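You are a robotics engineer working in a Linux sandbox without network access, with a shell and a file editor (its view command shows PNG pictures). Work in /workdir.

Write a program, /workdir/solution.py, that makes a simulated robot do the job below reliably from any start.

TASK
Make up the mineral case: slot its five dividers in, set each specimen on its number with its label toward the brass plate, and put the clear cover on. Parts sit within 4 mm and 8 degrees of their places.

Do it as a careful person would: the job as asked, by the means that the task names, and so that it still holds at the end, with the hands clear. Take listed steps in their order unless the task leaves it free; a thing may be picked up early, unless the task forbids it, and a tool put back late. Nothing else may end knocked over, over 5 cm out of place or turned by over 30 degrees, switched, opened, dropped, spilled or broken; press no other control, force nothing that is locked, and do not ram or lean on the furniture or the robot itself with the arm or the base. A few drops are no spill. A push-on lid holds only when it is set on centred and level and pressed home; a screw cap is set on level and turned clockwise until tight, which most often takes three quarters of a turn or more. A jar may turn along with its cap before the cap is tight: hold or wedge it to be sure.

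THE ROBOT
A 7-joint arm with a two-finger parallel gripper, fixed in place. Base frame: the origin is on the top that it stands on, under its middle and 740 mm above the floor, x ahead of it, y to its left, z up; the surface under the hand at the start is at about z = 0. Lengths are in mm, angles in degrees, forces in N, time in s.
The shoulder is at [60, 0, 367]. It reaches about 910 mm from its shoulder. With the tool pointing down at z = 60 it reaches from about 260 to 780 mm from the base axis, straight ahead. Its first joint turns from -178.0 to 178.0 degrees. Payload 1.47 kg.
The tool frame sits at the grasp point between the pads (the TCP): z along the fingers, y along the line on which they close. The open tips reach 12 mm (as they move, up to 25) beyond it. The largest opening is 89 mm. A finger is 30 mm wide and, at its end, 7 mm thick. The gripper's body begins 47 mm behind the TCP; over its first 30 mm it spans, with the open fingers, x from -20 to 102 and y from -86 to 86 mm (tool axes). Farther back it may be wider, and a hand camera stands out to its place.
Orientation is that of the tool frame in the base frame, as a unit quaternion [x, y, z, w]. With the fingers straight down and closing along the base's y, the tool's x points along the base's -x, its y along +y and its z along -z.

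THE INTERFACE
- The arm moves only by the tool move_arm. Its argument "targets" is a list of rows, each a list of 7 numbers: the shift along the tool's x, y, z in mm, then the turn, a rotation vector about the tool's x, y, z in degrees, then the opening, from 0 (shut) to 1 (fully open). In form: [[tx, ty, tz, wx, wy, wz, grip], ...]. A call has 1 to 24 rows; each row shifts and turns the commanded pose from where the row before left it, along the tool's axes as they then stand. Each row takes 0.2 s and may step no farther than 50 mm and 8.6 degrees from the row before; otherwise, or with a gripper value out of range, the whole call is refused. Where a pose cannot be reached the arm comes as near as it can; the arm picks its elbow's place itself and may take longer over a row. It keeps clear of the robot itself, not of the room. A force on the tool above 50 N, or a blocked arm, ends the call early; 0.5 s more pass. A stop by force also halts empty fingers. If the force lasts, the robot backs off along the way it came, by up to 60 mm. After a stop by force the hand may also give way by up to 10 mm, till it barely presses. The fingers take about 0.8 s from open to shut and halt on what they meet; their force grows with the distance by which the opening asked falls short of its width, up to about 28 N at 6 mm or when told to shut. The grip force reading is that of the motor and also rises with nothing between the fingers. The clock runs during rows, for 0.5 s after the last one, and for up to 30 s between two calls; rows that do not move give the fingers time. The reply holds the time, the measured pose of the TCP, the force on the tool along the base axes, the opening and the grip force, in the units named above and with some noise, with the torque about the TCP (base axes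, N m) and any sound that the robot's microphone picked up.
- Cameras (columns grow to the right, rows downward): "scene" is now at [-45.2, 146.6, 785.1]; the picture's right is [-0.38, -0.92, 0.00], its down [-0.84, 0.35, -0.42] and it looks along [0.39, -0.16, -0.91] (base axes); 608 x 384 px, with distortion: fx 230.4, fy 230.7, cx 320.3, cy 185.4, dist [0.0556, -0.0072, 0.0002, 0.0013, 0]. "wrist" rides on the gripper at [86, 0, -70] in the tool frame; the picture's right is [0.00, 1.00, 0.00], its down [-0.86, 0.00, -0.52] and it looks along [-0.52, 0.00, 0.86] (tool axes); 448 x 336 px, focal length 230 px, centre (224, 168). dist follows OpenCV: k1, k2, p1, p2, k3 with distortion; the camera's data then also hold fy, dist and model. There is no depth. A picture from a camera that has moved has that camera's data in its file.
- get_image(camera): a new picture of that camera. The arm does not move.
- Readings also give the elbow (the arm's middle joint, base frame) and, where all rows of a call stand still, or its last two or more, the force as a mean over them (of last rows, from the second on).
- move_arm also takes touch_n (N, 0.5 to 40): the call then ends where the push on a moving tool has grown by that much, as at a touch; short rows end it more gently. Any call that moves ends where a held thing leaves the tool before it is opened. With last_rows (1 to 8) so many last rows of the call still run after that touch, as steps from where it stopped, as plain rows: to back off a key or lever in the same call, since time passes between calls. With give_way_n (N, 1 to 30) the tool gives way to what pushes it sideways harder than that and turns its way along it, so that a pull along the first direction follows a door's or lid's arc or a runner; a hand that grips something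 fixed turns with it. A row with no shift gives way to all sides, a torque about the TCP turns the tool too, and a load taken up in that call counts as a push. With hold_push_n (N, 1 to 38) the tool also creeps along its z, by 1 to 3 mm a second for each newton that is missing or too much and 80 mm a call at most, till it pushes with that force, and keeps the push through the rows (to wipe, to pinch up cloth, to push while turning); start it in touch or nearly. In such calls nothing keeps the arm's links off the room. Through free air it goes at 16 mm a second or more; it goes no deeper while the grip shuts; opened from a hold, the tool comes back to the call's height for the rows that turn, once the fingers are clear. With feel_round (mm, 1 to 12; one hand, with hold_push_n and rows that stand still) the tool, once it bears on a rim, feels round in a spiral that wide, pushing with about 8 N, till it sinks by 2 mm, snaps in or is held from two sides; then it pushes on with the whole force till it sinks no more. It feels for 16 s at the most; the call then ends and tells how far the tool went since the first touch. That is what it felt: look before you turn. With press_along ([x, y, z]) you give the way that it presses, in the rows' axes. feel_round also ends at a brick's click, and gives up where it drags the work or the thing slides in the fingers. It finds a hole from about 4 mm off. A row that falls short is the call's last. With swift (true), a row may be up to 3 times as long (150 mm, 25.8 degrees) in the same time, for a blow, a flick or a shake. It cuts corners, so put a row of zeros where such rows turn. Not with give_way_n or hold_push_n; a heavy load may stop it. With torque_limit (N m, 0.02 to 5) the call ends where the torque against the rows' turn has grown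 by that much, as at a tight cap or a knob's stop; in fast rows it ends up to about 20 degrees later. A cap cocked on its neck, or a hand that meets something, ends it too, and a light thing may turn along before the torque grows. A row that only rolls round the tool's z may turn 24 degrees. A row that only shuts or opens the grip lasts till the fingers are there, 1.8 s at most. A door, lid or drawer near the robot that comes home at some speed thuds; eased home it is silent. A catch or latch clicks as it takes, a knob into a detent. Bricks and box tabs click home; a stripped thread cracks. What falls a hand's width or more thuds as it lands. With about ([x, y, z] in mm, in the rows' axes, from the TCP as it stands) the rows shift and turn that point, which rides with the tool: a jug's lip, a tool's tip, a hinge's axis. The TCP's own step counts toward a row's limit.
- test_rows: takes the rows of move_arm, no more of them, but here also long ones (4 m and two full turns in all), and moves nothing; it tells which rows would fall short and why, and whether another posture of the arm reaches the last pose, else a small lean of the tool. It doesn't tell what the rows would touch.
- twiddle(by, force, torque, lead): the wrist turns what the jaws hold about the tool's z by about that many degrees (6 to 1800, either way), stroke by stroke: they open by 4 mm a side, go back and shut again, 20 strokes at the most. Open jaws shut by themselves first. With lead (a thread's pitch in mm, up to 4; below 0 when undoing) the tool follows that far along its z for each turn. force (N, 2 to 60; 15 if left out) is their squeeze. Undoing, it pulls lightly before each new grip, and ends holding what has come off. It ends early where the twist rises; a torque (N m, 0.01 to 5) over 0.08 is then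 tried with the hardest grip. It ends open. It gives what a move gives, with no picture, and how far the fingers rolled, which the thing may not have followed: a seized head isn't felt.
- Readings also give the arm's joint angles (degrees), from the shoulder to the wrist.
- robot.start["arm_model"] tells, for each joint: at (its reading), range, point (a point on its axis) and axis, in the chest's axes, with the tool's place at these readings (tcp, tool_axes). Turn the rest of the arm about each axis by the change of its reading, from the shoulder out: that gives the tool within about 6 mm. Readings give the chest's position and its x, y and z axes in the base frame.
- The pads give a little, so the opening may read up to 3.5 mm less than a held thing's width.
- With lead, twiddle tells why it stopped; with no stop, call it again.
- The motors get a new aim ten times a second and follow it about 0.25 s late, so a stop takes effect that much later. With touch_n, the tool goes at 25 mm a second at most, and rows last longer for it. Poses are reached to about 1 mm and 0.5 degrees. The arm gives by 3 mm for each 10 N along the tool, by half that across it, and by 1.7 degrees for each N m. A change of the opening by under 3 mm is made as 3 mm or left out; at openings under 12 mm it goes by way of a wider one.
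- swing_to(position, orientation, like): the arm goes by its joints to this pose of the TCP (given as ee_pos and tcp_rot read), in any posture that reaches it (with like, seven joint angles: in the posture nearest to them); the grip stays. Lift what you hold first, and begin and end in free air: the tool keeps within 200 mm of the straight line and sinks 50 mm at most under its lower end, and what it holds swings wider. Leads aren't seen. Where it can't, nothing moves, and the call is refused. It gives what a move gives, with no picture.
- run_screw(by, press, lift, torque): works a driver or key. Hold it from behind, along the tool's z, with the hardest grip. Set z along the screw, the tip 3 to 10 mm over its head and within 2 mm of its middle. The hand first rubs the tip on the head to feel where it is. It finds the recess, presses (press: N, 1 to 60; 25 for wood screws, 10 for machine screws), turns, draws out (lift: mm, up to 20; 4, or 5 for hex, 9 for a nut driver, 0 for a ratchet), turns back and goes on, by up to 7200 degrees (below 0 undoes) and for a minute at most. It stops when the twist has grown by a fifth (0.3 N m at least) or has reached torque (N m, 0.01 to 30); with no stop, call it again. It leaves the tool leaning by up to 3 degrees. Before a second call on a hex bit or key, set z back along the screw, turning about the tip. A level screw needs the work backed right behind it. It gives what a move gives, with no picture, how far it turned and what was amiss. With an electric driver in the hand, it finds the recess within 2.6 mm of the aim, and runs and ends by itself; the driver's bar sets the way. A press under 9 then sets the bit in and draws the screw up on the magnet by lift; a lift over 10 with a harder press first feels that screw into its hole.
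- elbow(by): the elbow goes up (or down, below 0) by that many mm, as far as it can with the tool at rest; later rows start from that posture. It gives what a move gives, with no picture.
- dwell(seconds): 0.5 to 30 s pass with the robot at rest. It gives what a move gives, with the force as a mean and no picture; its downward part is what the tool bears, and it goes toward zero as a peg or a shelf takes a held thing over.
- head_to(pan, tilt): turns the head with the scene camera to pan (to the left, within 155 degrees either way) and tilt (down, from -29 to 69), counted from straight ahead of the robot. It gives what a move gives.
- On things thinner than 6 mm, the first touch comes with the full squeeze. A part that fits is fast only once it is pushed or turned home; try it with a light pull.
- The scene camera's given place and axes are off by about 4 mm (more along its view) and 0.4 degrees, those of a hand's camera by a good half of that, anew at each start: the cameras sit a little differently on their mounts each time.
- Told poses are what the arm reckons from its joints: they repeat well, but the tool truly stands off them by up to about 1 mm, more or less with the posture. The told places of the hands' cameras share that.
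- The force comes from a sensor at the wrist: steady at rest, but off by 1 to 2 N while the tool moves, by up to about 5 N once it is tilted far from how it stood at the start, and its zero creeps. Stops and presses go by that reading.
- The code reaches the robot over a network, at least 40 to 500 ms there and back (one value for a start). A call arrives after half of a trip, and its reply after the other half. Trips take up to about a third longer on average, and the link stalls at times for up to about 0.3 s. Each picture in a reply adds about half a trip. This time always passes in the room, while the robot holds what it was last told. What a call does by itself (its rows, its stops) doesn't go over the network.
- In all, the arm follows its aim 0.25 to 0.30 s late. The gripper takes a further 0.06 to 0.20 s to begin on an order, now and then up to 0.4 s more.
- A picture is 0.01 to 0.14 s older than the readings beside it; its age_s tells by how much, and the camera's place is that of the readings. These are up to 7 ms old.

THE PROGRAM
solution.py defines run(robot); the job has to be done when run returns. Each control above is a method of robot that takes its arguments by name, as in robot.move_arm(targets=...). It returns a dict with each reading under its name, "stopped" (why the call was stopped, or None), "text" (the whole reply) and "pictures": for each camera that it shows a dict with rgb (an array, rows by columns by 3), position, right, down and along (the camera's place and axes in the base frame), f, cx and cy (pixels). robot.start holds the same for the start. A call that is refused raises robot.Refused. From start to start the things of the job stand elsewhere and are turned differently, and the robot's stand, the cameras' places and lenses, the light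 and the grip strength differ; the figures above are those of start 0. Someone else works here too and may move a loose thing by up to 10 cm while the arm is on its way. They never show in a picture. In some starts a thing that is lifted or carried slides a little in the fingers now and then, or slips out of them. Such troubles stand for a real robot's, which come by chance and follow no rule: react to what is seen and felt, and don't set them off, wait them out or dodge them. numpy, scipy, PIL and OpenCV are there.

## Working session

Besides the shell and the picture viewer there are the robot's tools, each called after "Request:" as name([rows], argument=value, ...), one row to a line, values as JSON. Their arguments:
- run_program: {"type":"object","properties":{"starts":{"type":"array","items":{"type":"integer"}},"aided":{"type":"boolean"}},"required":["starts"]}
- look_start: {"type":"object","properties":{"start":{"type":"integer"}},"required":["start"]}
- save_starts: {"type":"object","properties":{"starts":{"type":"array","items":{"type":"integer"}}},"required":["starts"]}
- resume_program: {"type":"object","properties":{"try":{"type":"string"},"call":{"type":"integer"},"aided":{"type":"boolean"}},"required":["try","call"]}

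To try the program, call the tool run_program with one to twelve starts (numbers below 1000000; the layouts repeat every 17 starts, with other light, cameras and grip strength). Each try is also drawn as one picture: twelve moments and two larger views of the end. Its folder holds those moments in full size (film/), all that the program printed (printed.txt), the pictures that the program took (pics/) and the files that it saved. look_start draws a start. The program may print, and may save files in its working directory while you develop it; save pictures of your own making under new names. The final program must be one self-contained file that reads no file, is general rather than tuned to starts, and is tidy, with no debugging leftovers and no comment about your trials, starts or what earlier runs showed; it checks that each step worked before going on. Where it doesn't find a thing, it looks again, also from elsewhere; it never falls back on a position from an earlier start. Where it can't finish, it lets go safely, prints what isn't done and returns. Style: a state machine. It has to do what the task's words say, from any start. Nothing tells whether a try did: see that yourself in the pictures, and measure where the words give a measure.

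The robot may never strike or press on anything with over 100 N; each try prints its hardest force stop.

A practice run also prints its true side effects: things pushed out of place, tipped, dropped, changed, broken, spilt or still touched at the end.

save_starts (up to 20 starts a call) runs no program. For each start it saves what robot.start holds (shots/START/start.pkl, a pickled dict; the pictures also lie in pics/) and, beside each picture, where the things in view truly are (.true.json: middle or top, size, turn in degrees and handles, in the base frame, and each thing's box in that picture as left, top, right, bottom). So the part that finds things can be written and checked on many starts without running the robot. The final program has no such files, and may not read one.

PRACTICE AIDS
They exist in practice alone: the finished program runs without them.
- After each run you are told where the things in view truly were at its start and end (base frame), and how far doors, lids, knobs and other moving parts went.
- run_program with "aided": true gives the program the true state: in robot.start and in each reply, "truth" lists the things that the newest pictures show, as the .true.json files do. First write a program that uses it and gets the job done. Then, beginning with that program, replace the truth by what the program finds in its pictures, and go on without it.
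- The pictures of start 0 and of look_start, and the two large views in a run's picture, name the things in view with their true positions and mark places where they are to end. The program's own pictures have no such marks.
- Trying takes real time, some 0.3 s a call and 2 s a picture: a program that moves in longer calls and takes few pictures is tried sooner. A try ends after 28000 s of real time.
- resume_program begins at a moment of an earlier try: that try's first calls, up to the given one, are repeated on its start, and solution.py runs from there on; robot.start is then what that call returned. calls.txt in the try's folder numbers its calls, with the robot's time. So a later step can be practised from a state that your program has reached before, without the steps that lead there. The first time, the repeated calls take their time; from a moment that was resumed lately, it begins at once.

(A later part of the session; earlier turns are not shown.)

```bash
cd /workdir; for s in 35 39; do grep -E "plan|OFFSET|down|felt|trimmed|SETB|lost|found|case " runs/016_start$s/log.txt | grep -v STATE | cut -c1-230 | head -42; done
```

```text
[58] felt -7.10 seen -7.80 [-0.1 -0.1  0.3] 18.00
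[59] plan a short divider ((0, 0), 180, -10, 8) 3.37 True
[73]   case 0.82 121 [-0.5 -0.5 -1.   0.   0.  -0. ] [0.1 0.1 0.1 0.  0.  0. ]
[73]   OFFSET (2.5, 0, 0)
[78]   trimmed [ 3.2 -0.4 14.8]
[80]   down True [ 3.1 -0.5 13.4] [-0.2  0.   0.1]
[81]   felt round [-1.   1.5  4.5] [-1.1 -5.2  6.2] 2.90 None
[82]   down True [-1.3  1.8  4.6] [ 0.6 -2.2  0.4]
[84]   felt round [0.8 1.  1. ] [ 1.5 -0.8  8. ] 3.20 None
[85]   down True [-0.5  2.   0.7] [ 0.7 -0.1  1. ]
[89] plan a short divider ((0, 0), 180, 0, 8) 1.56 True
[103]   case 0.66 134 [-2.4 -3.3 -0.3 -0.   0.   0.7] [0.1 0.1 0.1 0.  0.  0. ]
[103]   OFFSET (0, 2.8, 0)
[106]   trimmed [ 0.1  2.9 14.4]
[108]   down True [0.2 3.4 0.4] [0.  0.3 0.5]
[111] plan a short divider ((0, 0), 180, 0, 8) 0.85 True
[125]   case 0.82 130 [-3.5  0.1 -0.2  0.   0.   0.1] [0.1 0.  0.1 0.  0.  0. ]
[125]   OFFSET (-2, -2.5, 0)
[127]   trimmed [-1.8 -2.3 15.7]
[129]   down True [-2.1 -1.8 13.4] [0.5 0.  0.3]
[130]   felt round [-4.2 -0.9  6.6] [-0.3 -0.2  2.1] 2.90 stopped in row 6: it sank and bears again, or is held from two sides; the commanded pose is now the measured one
[131]   down True [-3.9 -1.1  6.6] [ 0.4 -0.3  0.6]
[133]   felt round [1.9 1.  3.5] [2.1 1.8 8.7] 3.20 None
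[134]   down True [0.8 1.2 3.3] [0.8 0.  1.3]
[138] plan a short divider ((0, 0), 180, 0, 8) 0.75 True
[152]   case 0.82 114 [-3.7  3.9 -0.3 -0.   0.  -0.5] [0.1 0.1 0.1 0.  0.  0. ]
[152]   OFFSET (0, 0, 2)
[157]   trimmed [ 0.1  1.  15.2]
[159]   down True [ 0.6  0.3 14. ] [-0.1 -0.4 -0.2]
[160]   felt round [-1.2 -2.7  7. ] [0.4 0.1 0.3] 3.20 stopped in row 6: it sank and bears again, or is held from two sides; the commanded pose is now the measured one
[161]   down True [-1.  -2.8  6.9] [0.2 0.  0.7]
[163]   felt round [-0.7 -2.4  6.9] [4.7 5.  7.9] 3.20 None
[164]   down True [-1.2 -1.9  6.7] [-0.2  0.4  2.1]
[168] plan a long divider ((0, 0), 0, 0, 8) 1.14 True
[182]   case 0.34 104 [ 2.4  1.4 -0.2 -0.   0.  -1.2] [0.5 0.1 0.1 0.  0.  0.1]
[182]   OFFSET (2, 2, 0)
[187]   trimmed [ 2.1  2.1 20.6]
[189]   down True [ 1.7  1.7 19.2] [ 0.2 -0.1  0.1]
[190]   felt round [-5.2 -0.5 14. ] [-4.6 -0.2  9.4] 3.20 None
[191]   down True [-4.5 -0.3 14. ] [-2.  -1.1  2.3]
[193]   felt round [-0.5  9.1 13.3] [-2.1  1.3  4.8] 2.90 None
[194]   down True [-0.5  9.3 13.5] [-1.   0.2  1.6]
[159] felt -0.90 seen -0.90 [-0.2  0.1  0.3] 18.10
[160] plan a short divider ((0, 0), 0, 10, 8) 3.58 True
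[174]   case 0.73 135 [ 0.1 -0.3  0.3  0.   0.  -0.1] [0.1 0.  0.1 0.  0.  0. ]
[174]   OFFSET (2.5, 0, 0)
[177]   trimmed [ 2.7  0.  14.5]
[179]   down True [ 3.1 -0.4 11.8] [-0.4  0.1 -0.1]
[180]   felt round [ 3.  -4.   1.7] [0.5 0.3 5.7] 2.80 None
[181]   down True [ 2.6 -3.2  1.8] [ 0.  -0.1  0.5]
[185] plan a short divider ((0, 0), 0, 0, 8) 1.48 True
[199]   case 0.79 129 [ 0.5 -2.4  0.  -0.  -0.  -1.3] [0.1 0.  0.1 0.  0.  0. ]
[199]   OFFSET (0, 2.8, 0)
[204]   trimmed [ 0.2  2.7 15. ]
[206]   down True [ 0.1  2.7 13.1] [-0.2  0.1  1.4]
[207]   felt round [-1.3  0.9 -0.2] [-0.4  0.5  0.8] 2.80 stopped in row 6: it sank and bears again, or is held from two sides; the commanded pose is now the measured one
[208]   down True [-1.2  0.7 -0.2] [0.  0.7 0.5]
[212] plan a short divider ((0, 0), 0, 0, 8) 0.97 True
[224]   case 0.76 128 [-0.9 -0.3 -0.1  0.  -0.   0. ] [0.1 0.  0.1 0.  0.  0. ]
[224]   OFFSET (-2, -2.5, 0)
[229]   trimmed [-2.2 -2.2 15.2]
[231]   down True [-1.8 -2.7 12.2] [0.  0.2 0.2]
[232]   felt round [-2.5 -0.4  5.8] [-0.5  0.   0.9] 2.80 stopped in row 6: it sank and bears again, or is held from two sides; the commanded pose is now the measured one
[233]   down True [-2.5 -0.8  5.8] [-0.2  0.1  0.3]
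[235]   felt round [-3.5  9.9  4.2] [-0.5  1.3 10. ] 3.20 None
[236]   down True [-3.8 10.6  4.3] [0.1 0.1 0.3]
[240] plan a short divider ((0, 0), 0, 0, 8) 0.82 True
[254]   case 0.78 105 [-3.4  2.  -0.1 -0.  -0.  -0.2] [0.1 0.  0.1 0.  0.  0. ]
[254]   OFFSET (0, 0, 2)
[259]   trimmed [ 0.3  0.1 15.1]
[261]   down True [ 0.6  0.4 12.3] [-0.3  0.3  0.2]
[262]   felt round [ 0.7 -1.3 -0.6] [-1.1  0.3  1.1] 2.80 stopped in row 6: it sank and bears again, or is held from two sides; the commanded pose is now the measured one
[263]   down True [ 0.7 -1.3 -0.6] [-0.7  0.2  0.6]
[267] plan a long divider ((0, 0), 0, 0, 8) 0.63 True
[278]   case 0.68 101 [ 1.2  0.5 -0.  -0.   0.   0.1] [0.3 0.  0.1 0.  0.  0. ]
[278]   OFFSET (2, 2, 0)
[283]   trimmed [ 0.3  1.  23.1]
[285]   down True [-0.2  0.9 22.6] [-0.4  0.4  1.6]
[286]   felt round [-1.3  2.4 17. ] [-0.1  0.5 -0.1] 2.80 stopped in row 6: it sank and bears again, or is held from two sides; the commanded pose is now the measured one
[287]   down True [-0.5  2.4 10.3] [-0.6  0.6 -0.2]
[289]   felt round [-2.3  3.3  6.7] [-1.1 -1.5  5.4] 3.20 None
[290]   down True [-1.7  3.2  6.9] [-1.8 -0.5  1.2]
[294] plan specimen 1 (talc) ((0, 5.0), 180, -20, 13.8) 4.24 True
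[308]   case 0.72 51 [ 1.7 -2.5 -0.1 -0.   0.   1.6] [0.2 0.1 0.1 0.  0.  0.1]
```

```bash
cd /workdir && for s in 39; do grep -E "plan|on table|hold|SETB|lost|found|standoff|closed|touched" runs/016_start$s/log.txt | grep -v STATE | sed -e 's/doubt \[[^]]*\]//' | awk '/plan/{k=0} /hold/{k++; if(k>3) next} {print}' | cut -c1-130 | sed -n 1,112p; done; grep -E "SETB|lost|found|closed" runs/016_start35/log.txt | cut -c1-150
```

```text
[160] plan a short divider ((0, 0), 0, 10, 8) 3.58 True
[163] standoff 0.75 27 [ 0.3 -0.3 -0.   0.  -0.  -0.2] [-0.1 -0.1  0.1  0.4  0.   0. ]
[169] closed 2.80 3.00 [-0.2  0.1 -0.1] [ 0.2 -0.  -0.3]
[170]   on table 0.71 10 [ 0.3 -0.1 -0.  -0.  -0.   0.4]
[170]   hold 0.71 10 [-0.   0.1  0.   0.6 -0.1  0. ]  err [ 0.3 -0.1  0.1 -0.1  0.6  1. ]
[172]   hold 0.60 10 [ 0.4 -0.   0.2 -0.1 -1.3  0.2]  err [ 0.3 -0.6 -0.2 -0.5  1.3  1. ]
[174]   hold 0.33 10 [-0.3 -0.2 -0.1 -0.3  0.4  0.1]  err [ 0.1 -0.5  0.  -0.   0.1  1. ]
[185] plan a short divider ((0, 0), 0, 0, 8) 1.48 True
[188] standoff 0.78 29 [ 0.3 -0.2 -0.  -0.  -0.   0. ] [0.4 0.1 0.1 0.6 0.  0. ]
[194] closed 2.80 3.00 [-0.3  0.3  0.1] [-0.3 -0.  -0.3]
[195]   on table 0.77 8 [ 0.1 -0.3  0.   0.  -0.  -0. ]
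[195]   hold 0.77 8 [-0.  -0.  -0.  -0.1 -0.1  0. ]  err [ 0.6 -0.1  0.1 -0.5  0.1  0. ]
[197]   hold 0.41 8 [-0.1 -0.1 -0.1 -0.6  0.4  0.1]  err [ 0.1 -0.3 -0.3 -0.5  0.8  0. ]
[199]   hold 0.46 8 [-0.2  0.1 -0.1 -0.1 -0.   0. ]  err [ 0.  -0.2  0.5  0.1  0.5  1. ]
[212] plan a short divider ((0, 0), 0, 0, 8) 0.97 True
[215] standoff 0.79 29 [ 0.5  0.   0.  -0.  -0.   0.1] [-0.3  0.5  0.1  0.6  0.   0. ]
[219] closed 2.80 3.00 [-1.   2.4  0. ] [-0.5  0.3  0. ]
[220]   on table 0.78 8 [ 0.  -0.3  0.   0.   0.  -0.1]
[220]   hold 0.78 8 [ 0.1 -0.  -0.1 -0.   0.2  0. ]  err [-0.2 -0.8  0.2 -0.5  0.2  1. ]
[222]   hold 0.50 8 [ 0.1 -0.1 -0.  -0.   0.4 -0.2]  err [ 0.4 -0.2 -0.7  0.2  0.9  1. ]
[224]   hold 0.45 8 [ 0.1 -0.1  0.  -0.1  0.2 -0.1]  err [ 0.5  0.1 -0.1 -0.5  0.4  1. ]
[240] plan a short divider ((0, 0), 0, 0, 8) 0.82 True
[243] standoff 0.77 29 [ 0.2 -0.4  0.1 -0.  -0.  -0.1] [-0.1  0.   0.1  0.5  0.   0. ]
[249] closed 2.80 3.00 [-0.3  0.4  0.4] [ 0.4 -0.3 -0.2]
[250]   on table 0.78 8 [ 0.2 -0.4  0.  -0.   0.   0.4]
[250]   hold 0.78 8 [ 0.   0.  -0.   0.2  0.1 -0.1]  err [ 0.2 -0.2  0.1  0.   0.2  0. ]
[252]   hold 0.45 8 [ 0.5 -0.1  0.2  0.2 -0.5 -0.1]  err [-0.2 -0.2 -0.4  0.6  0.6  0. ]
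[254]   hold 0.39 8 [ 0.5  0.3  0.1 -0.1  0.1  0.2]  err [-0.1 -0.3 -0.2  0.1  0.3  0. ]
[267] plan a long divider ((0, 0), 0, 0, 8) 0.63 True
[270] standoff 0.85 40 [-0.   0.2  0.   0.   0.  -0.1] [0.2 0.4 0.1 0.5 0.  0. ]
[273] closed 2.80 3.00 [-0.3  0.5 -0.1] [ 0.  -0.1 -0.7]
[274]   on table 0.89 14 [ 0.  -0.3  0.   0.   0.   0.1]
[274]   hold 0.89 14 [ 0.  -0.  -0.3 -0.   0.4 -0. ]  err [ 0.5  0.5  0.5 -0.4  0.4  0. ]
[276]   hold 0.68 14 [-0.  -0.2  0.  -0.  -0.  -0. ]  err [ 0.1  0.6  0.5 -0.4  0.4  0. ]
[278]   hold 0.42 14 [-0.  -0.   0.   0.  -0.1 -0. ]  err [ 0.   0.8 -0.3  0.4  0.1  0. ]
[294] plan specimen 1 (talc) ((0, 5.0), 180, -20, 13.8) 4.24 True
[297] standoff 0.71 53 [ 0.2  0.2  0.  -0.   0.  -0.4] [ 0.4 -0.9  0.6 -0.1  0.   0. ]
[303] closed 23.70 23.50 [-0.2  0.7  0.1] [-0.4  0.4 -0.6]
[304]   on table 0.72 32 [-0.1 -1.3  0.2 -0.   0.  -0.5]
[304]   hold 0.74 32 [ 0.1 -0.2 -0.6 -0.7 -1.3 -0.1]  err [ 0.9  0.2  1.1 -0.3  1.4  0. ]
[306]   hold 0.78 32 [-0.3 -0.5 -0.3 -0.4 -0.9  0. ]  err [ 0.6 -0.7  0.9 -0.5  1.   0. ]
[308]   hold 0.50 32 [-0.3 -0.7  0.7 -1.1  1.4 -0.3]  err [-0.4  1.6  0.3  0.4  1.5  0. ]
[324] plan specimen 2 (gypsum) ((0, 5.0), 90, -20, 19.7) 13.34 True
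[327] standoff 0.73 53 [ 0.1  1.   0.1 -0.   0.   0.1] [-1.4 -0.3  0.6 -0.2  0.   0. ]
[333] closed 23.70 24 [-0.4 -0.4  2.3] [-0.3  0.3 -0.5]
[334]   on table 0.49 43 [-0.5  2.8  0.1 -0.  -0.   6.5]
[334]   hold 0.66 43 [ 1.6  1.3 -2.2  6.6  2.8  3.2]  err [-1.5  0.7  0.4  1.1  5.8  6. ]
[336]   hold 0.69 43 [ 1.8  1.5 -2.7  5.   3.   2.4]  err [-1.7  0.6 -0.2  2.4  5.   6. ]
[338]   hold 0.62 43 [ 1.2  1.  -2.1  6.6  3.8  3.3]  err [1.3 1.  0.5 0.9 6.3 6. ]
[351] plan specimen 3 (calcite) ((0, 5.0), 180, 0, 13.8) 1.63 True
[354] standoff 0.66 54 [-0.9 -0.1  0.1 -0.  -0.   0.1] [-0.8  0.1  0.1  0.2  0.   0. ]
[360] closed 20.40 20.50 [-0.1  0.5  0.2] [0.6 0.5 0.3]
[361]   on table 0.69 24 [ 0.5 -1.   0.   0.   0.   0.3]
[361]   hold 0.69 24 [ 0.2  0.  -0.3  0.1 -0.3 -0. ]  err [-0.6 -0.1  0.4 -0.5  0.3  0. ]
[363]   hold 0.68 24 [ 0.3  0.   0.1  0.2 -1.  -0.2]  err [-0.2  0.1 -0.1  0.1  0.7  0. ]
[365]   hold 0.54 24 [ 0.2 -0.1  0.4  0.2  1.4  0.1]  err [-0.4  0.2 -0.2 -0.6  1.3  0. ]
[381] plan specimen 4 (fluorite) ((0, 5.0), 180, 0, 13.8) 0.94 True
[384] standoff 0.63 53 [-0.2 -0.1  0.2 -0.  -0.  -0. ] [ 0.  -0.1  0.1 -0.3  0.   0. ]
[390] closed 21.60 22 [-0.1  0.6  0.3] [0.1 0.1 0.6]
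[391]   on table 0.72 24 [-0.1 -0.5 -0.   0.   0.  -0.2]
[391]   hold 0.72 24 [-0.   0.   0.1 -0.1 -0.3 -0.1]  err [-0.7 -0.5  0.1 -0.5  0.4  0. ]
[393]   hold 0.76 24 [ 0.4  0.1 -0.2 -0.3 -1.9 -0.4]  err [ 0.   0.1  0.4 -0.1  2.   0. ]
[395]   hold 0.58 24 [-0.1 -0.1  0.3  0.1  1.5 -0.1]  err [-0.7  1.1  0.1  0.1  1.7  0. ]
[411] plan specimen 5 (apatite) ((0, 5.0), 90, 0, 13.8) 1.18 True
[414] standoff 0.62 53 [-0.1  0.9  0.2 -0.  -0.  -0.2] [-0.2 -0.9  0.6  0.3  0.   0. ]
[420] closed 20.40 21 [-0.4  0.4 -0.1] [ 0.1 -0.4 -0.5]
[421]   on table 0.59 38 [-0.1  0.   0.2 -0.  -0.   1.2]
[421]   hold 0.70 35 [-1.  -0.4  1.1 -0.3  4.9  0.9]  err [-1.  -1.2 -0.   0.6  4.9  0. ]
[423]   hold 0.80 35 [-0.9 -0.3  1.3 -0.1  3.3  1. ]  err [-1.  -1.5 -0.6  0.5  2.9  1. ]
[425]   hold 0.57 34 [-0.1 -0.6 -0.4 -0.7  3.4  0.4]  err [0.4 0.2 1.5 0.4 3.3 0. ]
[436] plan specimen 6 (feldspar) ((0, 5.0), 180, -10, 19.7) 4.73 True
[439] standoff 0.70 53 [-0.5 -0.  -0.  -0.   0.  -0.2] [ 0.  -0.5  0.6  0.3  0.   0. ]
[445] closed 19.20 18 [-0.5  0.6 -0.3] [-0.1 -0.1  0.1]
[446]   on table 0.66 32 [-0.1 -0.3  0.1 -0.   0.  -0.4]
[446]   hold 0.68 32 [ 0.3 -0.1 -0.5 -0.5 -1.2 -0.2]  err [ 0.2 -0.4  1.   0.2  1.3  0. ]
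[448]   hold 0.71 32 [ 0.2  0.   0.6  0.  -1.   0.2]  err [ 0.1 -1.1 -0.2 -0.8  0.7  0. ]
[450]   hold 0.61 32 [-0.2 -0.   0.8 -1.   1.1 -0.7]  err [-0.6  1.2 -0.2  0.1  1.5  0. ]
[466] plan specimen 7 (quartz) ((0, 5.0), 270, 0, 13.8) 2.40 True
[469] standoff 0.48 48 [ 0.1 -0.4  0.3  0.  -0.   0.1] [-0.4 -0.2  0.6 -0.2  0.   0. ]
[475] closed 18.10 18 [-0.3  0.4 -0.2] [-0.3  0.4  0.7]
[476]   on table 0.60 20 [ 0.4  0.3 -0.2 -0.   0.  -0.1]
[476]   hold 0.66 20 [ 0.2 -0.   0.2 -0.2 -2.1 -0.1]  err [-0.9 -0.3  0.6 -0.1  2.1  0. ]
[478]   hold 0.64 20 [ 0.2 -0.2 -0.   0.1 -3.2 -0.2]  err [ 0.  -0.4  0.2 -0.   2.9  1. ]
[481]   hold 0.62 20 [ 0.3 -0.1  0.2 -0.5 -2.8 -0.5]  err [-0.4  0.1 -0.2  0.6  3.   0. ]
[497] plan specimen 8 (topaz) ((0, 5.0), 0, -40, 13.8) 9.39 False
[501] standoff 0.64 54 [ 1.1 -0.7  0.1 -0.  -0.   0.1] [-1.3 -0.4  0.1  0.2  0.   0. ]
[507] closed 17.60 18 [-0.9  0.1 -1. ] [ 0.4 -0.  -0.7]
[508]   on table 0.49 39 [-0.4 -1.1  0.6 -0.   0.  -0.9]
[508]   hold 0.49 41 [-0.3  0.4  0.3  1.5  2.1 -0.2]  err [-1.3  0.7  0.3 -1.5  2.4  0. ]
[511]   hold 0.53 40 [-0.4  0.9 -0.8  1.6  2.  -0.5]  err [-0.3 -0.   0.5 -1.4  2.6  0. ]
[514]   hold 0.62 42 [-0.  -0.2  0.2  2.6  5.7  2. ]  err [ 0.6  1.4 -0.2 -4.1  5.5  0. ]
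[530] plan specimen 8 (topaz) ((0, 5.0), 270, 0, 13.8) 2.30 True
[533] standoff 0.40 49 [-1.3 -1.9  0.1  0.   0.  -1. ] [-0.2  1.4 -5.9 -2.   0.   0. ]
[535] touched on the way down [ 0.4 -0.2 -2.7] [-0.1 -0.3  0. ]
[536] plan specimen 8 (topaz) ((0, 5.0), 180, 0, 19.7) 1.96 True
[539] standoff 0.52 54 [ 0.8  2.9  0.4 -0.   0.   0.4] [ 4.   1.4 -4.9 -0.5  0.  12. ]
[545] closed 17.60 18 [-0.2  0.1 -0.4] [ 0.  -0.3  0.3]
[546]   on table 0.55 26 [-2.1 -1.3  0.  -0.   0.  -0.5]
[546]   hold 0.62 26 [ 0.7 -0.2 -0.4 -1.3 -2.8 -1. ]  err [ 3.6  1.7 -5.3 -0.   3.1  4. ]
[548]   hold 0.62 26 [ 0.1 -0.4  0.1 -1.2 -2.7 -0.8]  err [ 4.2  1.3 -5.2  0.4  3.   4. ]
[550]   hold 0.58 25 [ 1.  -1.1 -3.4 -1.   3.2 -1.7]  err [-2.3  1.4 -2.6  1.2  3.3  4. ]
[566] plan specimen 9 (corundum) ((0, 5.0), 270, -10, 13.8) 2.40 True
[569] standoff 0.68 45 [ 0.1 -0.5  0.1 -0.   0.  -0.2] [-0.3  0.5  0.1  0.3  0.   0. ]
[575] closed 21.60 21.50 [-0.5 -0.7 -0.1] [-0.4  0.6  0.8]
[576]   on table 0.71 20 [ 0.7  0.1 -0.2 -0.   0.  -0.1]
[576]   hold 0.78 20 [ 0.2  0.1  0.1  0.3 -2.2  0.1]  err [-0.7  0.8  0.1  0.1  2.2  0. ]
[578]   hold 0.65 20 [ 0.5 -0.1 -0.   0.2 -2.5 -0.2]  err [-0.4  0.2  0.7 -0.2  2.8  0. ]
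[581]   hold 0.54 20 [ 0.6 -0.4 -0.3 -0.6 -1.1 -0.8]  err [-0.4  0.7  0.3  0.6  1.3  0. ]
[597] plan specimen 10 (diamond) ((0, 5.0), 90, -30, 19.7) 7.14 True
[600] standoff 0.74 53 [ 0.4  1.3  0.1 -0.   0.  -0.5] [-1.8  1.   0.1 -0.   0.   0. ]
[603] closed 24.80 28 [-0.9 -0.4 -0.2] [ 0.  -0.2 -0.2]
[604]   on table 0.66 46 [ 0.3 -0.2  0.6 -0.  -0.  -0.1]
[68] closed 2.90 3.00 [-0.1 -0.2  0.5] [ 0.3  0.5 -0.7]
[98] closed 2.90 3.00 [0.1 0.  0.4] [-0.1  0.1 -0.5]
[120] closed 2.90 3.00 [0.  0.  0.4] [ 0.9  0.7 -0. ]
[147] closed 2.90 3.00 [0.2 0.1 0.4] [-0.5  0.2  0.6]
[177] closed 2.90 3.00 [ 0.   0.1 -0.2] [-0.7 -0.3 -0.5]
[207] closed 25.90 26 [ 0.1 -0.4  0.4] [0.4 0.3 0. ]
[237] closed 14.40 14.50 [ 0.2 -0.4 -0.1] [ 0.1 -0.5 -0.6]
[266] closed 20.50 20.50 [-0.1  0.3  2.2] [-0.5 -0.  -0.5]
[296] closed 22.00 22 [ 0.8 -0.5  0.1] [-0.2 -0.3  0.2]
[328] closed 20.90 21 [ 0.8 -0.6  0.5] [ 0.3 -0.3 -1.2]
[353] closed 19.10 18 [ 0.6 -0.4 -0.4] [0.1 0.2 0.2]
[382] closed 18.00 18 [ 0.8 -0.7  0.1] [-0.7 -0.4  0.4]
[412] closed 22.00 24 [ 0.8 -0.9  0. ] [ 0.2 -0.4 -0.2]
[443] closed 21.60 21.50 [ 0.8 -1.  -0.4] [-0.2  0.3 -0.7]
[474] closed 28.10 28 [ 1.1 -1.1 -0.5] [-0.  -0.2  0.1]
[501] closed 22.00 21.40 [ 1.3 -0.8 -0.2] [ 0.   0.7 -0.1]
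```

```bash
cd /workdir && grep -E "rejected|overview|cal |the cover" runs/016_start39/log.txt | cut -c1-100 | head -40; grep -E "^\[160\]" runs/016_start39/log.txt | cut -c1-100 | head -20;  grep -E "rejected|overview" runs/015_start37/log.txt | cut -c1-100 | head -20
```

```text
[14] cal [-2.1  1.5 -3. ] [ 325.8 -161.9   -0.9] -44.89 0.9932
[31] rejected specimen [156.1 -41.   -0.9]
[57] overview 470 [ 273.4 -498.8    9.9] ['specimen']
[59] overview 470 [405.9 429.    9.9] ['specimen']
[63] overview 470 [ 872.  -364.4    9.9] ['specimen']
[66] overview 470 [-95.6 213.5   9.9] ['specimen']
[71] rejected specimen [110.1 166.6  -0.9]
[73] rejected specimen [ 13.1 166.6  -0.9]
[73] rejected specimen [-203.6  168.8   -0.9]
[73] overview 470 [-170.2  144.     9.9] ['specimen']
[73] overview 470 [  29.3 -179.4    9.9] ['specimen']
[77] overview 470 [ 824.6 -135.2    9.9] ['specimen']
[79] rejected specimen [ 708.  -145.8   -0.9]
[79] overview 470 [141.6 171.9   9.9] ['specimen']
[82] overview 470 [ 348.4 -734.6    9.9] ['specimen']
[86] overview 330 [ 477.6 -372.8    9.9] ['specimen']
[88] overview 330 [318.7  -0.9   9.9] ['specimen']
[98] rejected specimen [156.7 -40.5  -0.9]
[98] overview 330 [ 796.  -317.4    9.9] ['specimen']
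[100] overview 330 [365.4 380.5   9.9] ['specimen']
[103] overview 330 [ 187.9 -246.     9.9] ['specimen']
[109] rejected specimen [148.8 -32.5  -0.9]
[109] overview 330 [ 384.9 -641.5    9.9] ['specimen']
[111] overview 330 [140.1 288.5   9.9] ['specimen']
[114] overview 330 [ 536.3 -125.1    9.9] ['specimen']
[116] overview 330 [ 644.2 -528.5    9.9] ['specimen']
[118] overview 330 [ 235.4 -475.3    9.9] ['specimen']
[120] overview 330 [-112.7  203.     9.9] ['specimen']
[126] overview 330 [-170.2  144.     9.9] ['specimen']
[126] overview 330 [  29.3 -179.4    9.9] ['specimen']
[130] overview 330 [196.6 158.8   9.9] ['specimen']
[132] overview 330 [432.4 233.8   9.9] ['specimen']
[134] overview 330 [ 684.4 -174.7    9.9] ['specimen']
[137] overview 330 [ 76.  201.9   9.9] ['specimen']
[140] overview 330 [-40.6 200.5   9.9] ['specimen']
[142] overview 330 [139.   99.8   9.9] ['specimen']
[144] overview 330 [-145.2   65.4    9.9] ['specimen']
[144] overview 330 [  97.4 -137.4    9.9] ['specimen']
[147] overview 330 [ 556.6 -653.1    9.9] ['specimen']
[149] overview 250 [ 409.6 -414.8    9.9] ['specimen']
[160] cal [-2.1  1.5 -3. ] [ 325.8 -161.9   -0.9] -44.89 0.9932
[160]   a long divider [413.4 -83.5  -0.9] 121.60 1 [0.4 0.5 0.1 0.6 0.  0. ]
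[160]   specimen 5 (apatite) [400.4  64.8  -0.9] 128.50 1 [ 0.4 -0.2  0.6  0.5  0.   0. ]
[160]   specimen 9 (corundum) [297.1  56.1  -0.9] -135.50 1 [0.1 0.1 0.1 0.5 0.  0. ]
[160]   specimen 2 (gypsum) [213.5  23.5  -0.9] 82.70 1 [-0.5 -0.5  0.6 -0.3  0.   0. ]
[160]   specimen 10 (diamond) [182.4 107.4  -0.9] 80.50 1 [-0.6  0.4  0.1  0.5  0.   0. ]
[160]   specimen 7 (quartz) [362.9 156.1  -0.9] -60.30 1 [-0.1  0.1  0.6 -0.3  0.   0. ]
[160]   specimen 4 (fluorite) [381.1 258.1  -0.9] 43.70 1 [ 0.1  0.1  0.1 -0.3  0.   0. ]
[160]   specimen 3 (calcite) [ 575.1 -191.1   -0.9] -17.90 1 [ 0.1 -0.1  0.1  0.1  0.   0. ]
[160]   specimen 1 (talc) [ 496.6 -501.8   -0.9] 147.30 1 [ 0.6 -0.8  0.6  0.3  0.   0. ]
[160]   specimen 6 (feldspar) [ 376.9 -502.    -0.9] 96.50 1 [-0.1  0.   0.6  0.5  0.   0. ]
[160]   the cover [ 737.8 -276.1   -0.9] 51.50 2 None
[160]   a short divider [ 526.3 -119.8   -0.9] 31.50 1 [-0.7  0.2  0.1  0.5  0.   0. ]
[160]   a short divider [495.  -68.9  -0.9] 31.60 1 [-0.   0.1  0.1  0.6  0.   0. ]
[160]   a short divider [463.5 -18.   -0.9] 31.60 1 [-0.5  0.   0.1  0.6  0.   0. ]
[160]   a short divider [432.5  33.3  -0.9] 31.60 1 [-0.5  0.3  0.1  0.6  0.   0. ]
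[160]   specimen 8 (topaz) [157.  -40.5  -0.9] -154.00 1 [-0.  -0.5  0.1  0.   0.   0. ]
[160] STATE choose 
[160] plan a short divider ((0, 0), 0, 10, 8) 3.58 True
[160] STATE approach a short divider
[40] rejected specimen [  63.5 -150.5   -5.4]
[58] overview 470 [168.3 623.7   6.6] ['specimen']
[60] overview 470 [ 526.1 -362.     6.6] ['specimen']
[63] overview 470 [733.9 493.4   6.6] ['specimen']
[66] overview 470 [ 75.4 275.9   6.6] ['specimen']
[68] overview 470 [ -69.  -265.2    6.6] ['specimen']
[71] overview 470 [ -92.2 -196.9    6.6] ['specimen']
[73] overview 470 [  25.1 -145.4    6.6] ['specimen']
[77] overview 470 [ 54.8 198.6   6.6] ['specimen']
[80] overview 330 [432.4 449.7   6.6] ['specimen']
[82] overview 330 [ 348.4 -252.4    6.6] ['specimen']
```

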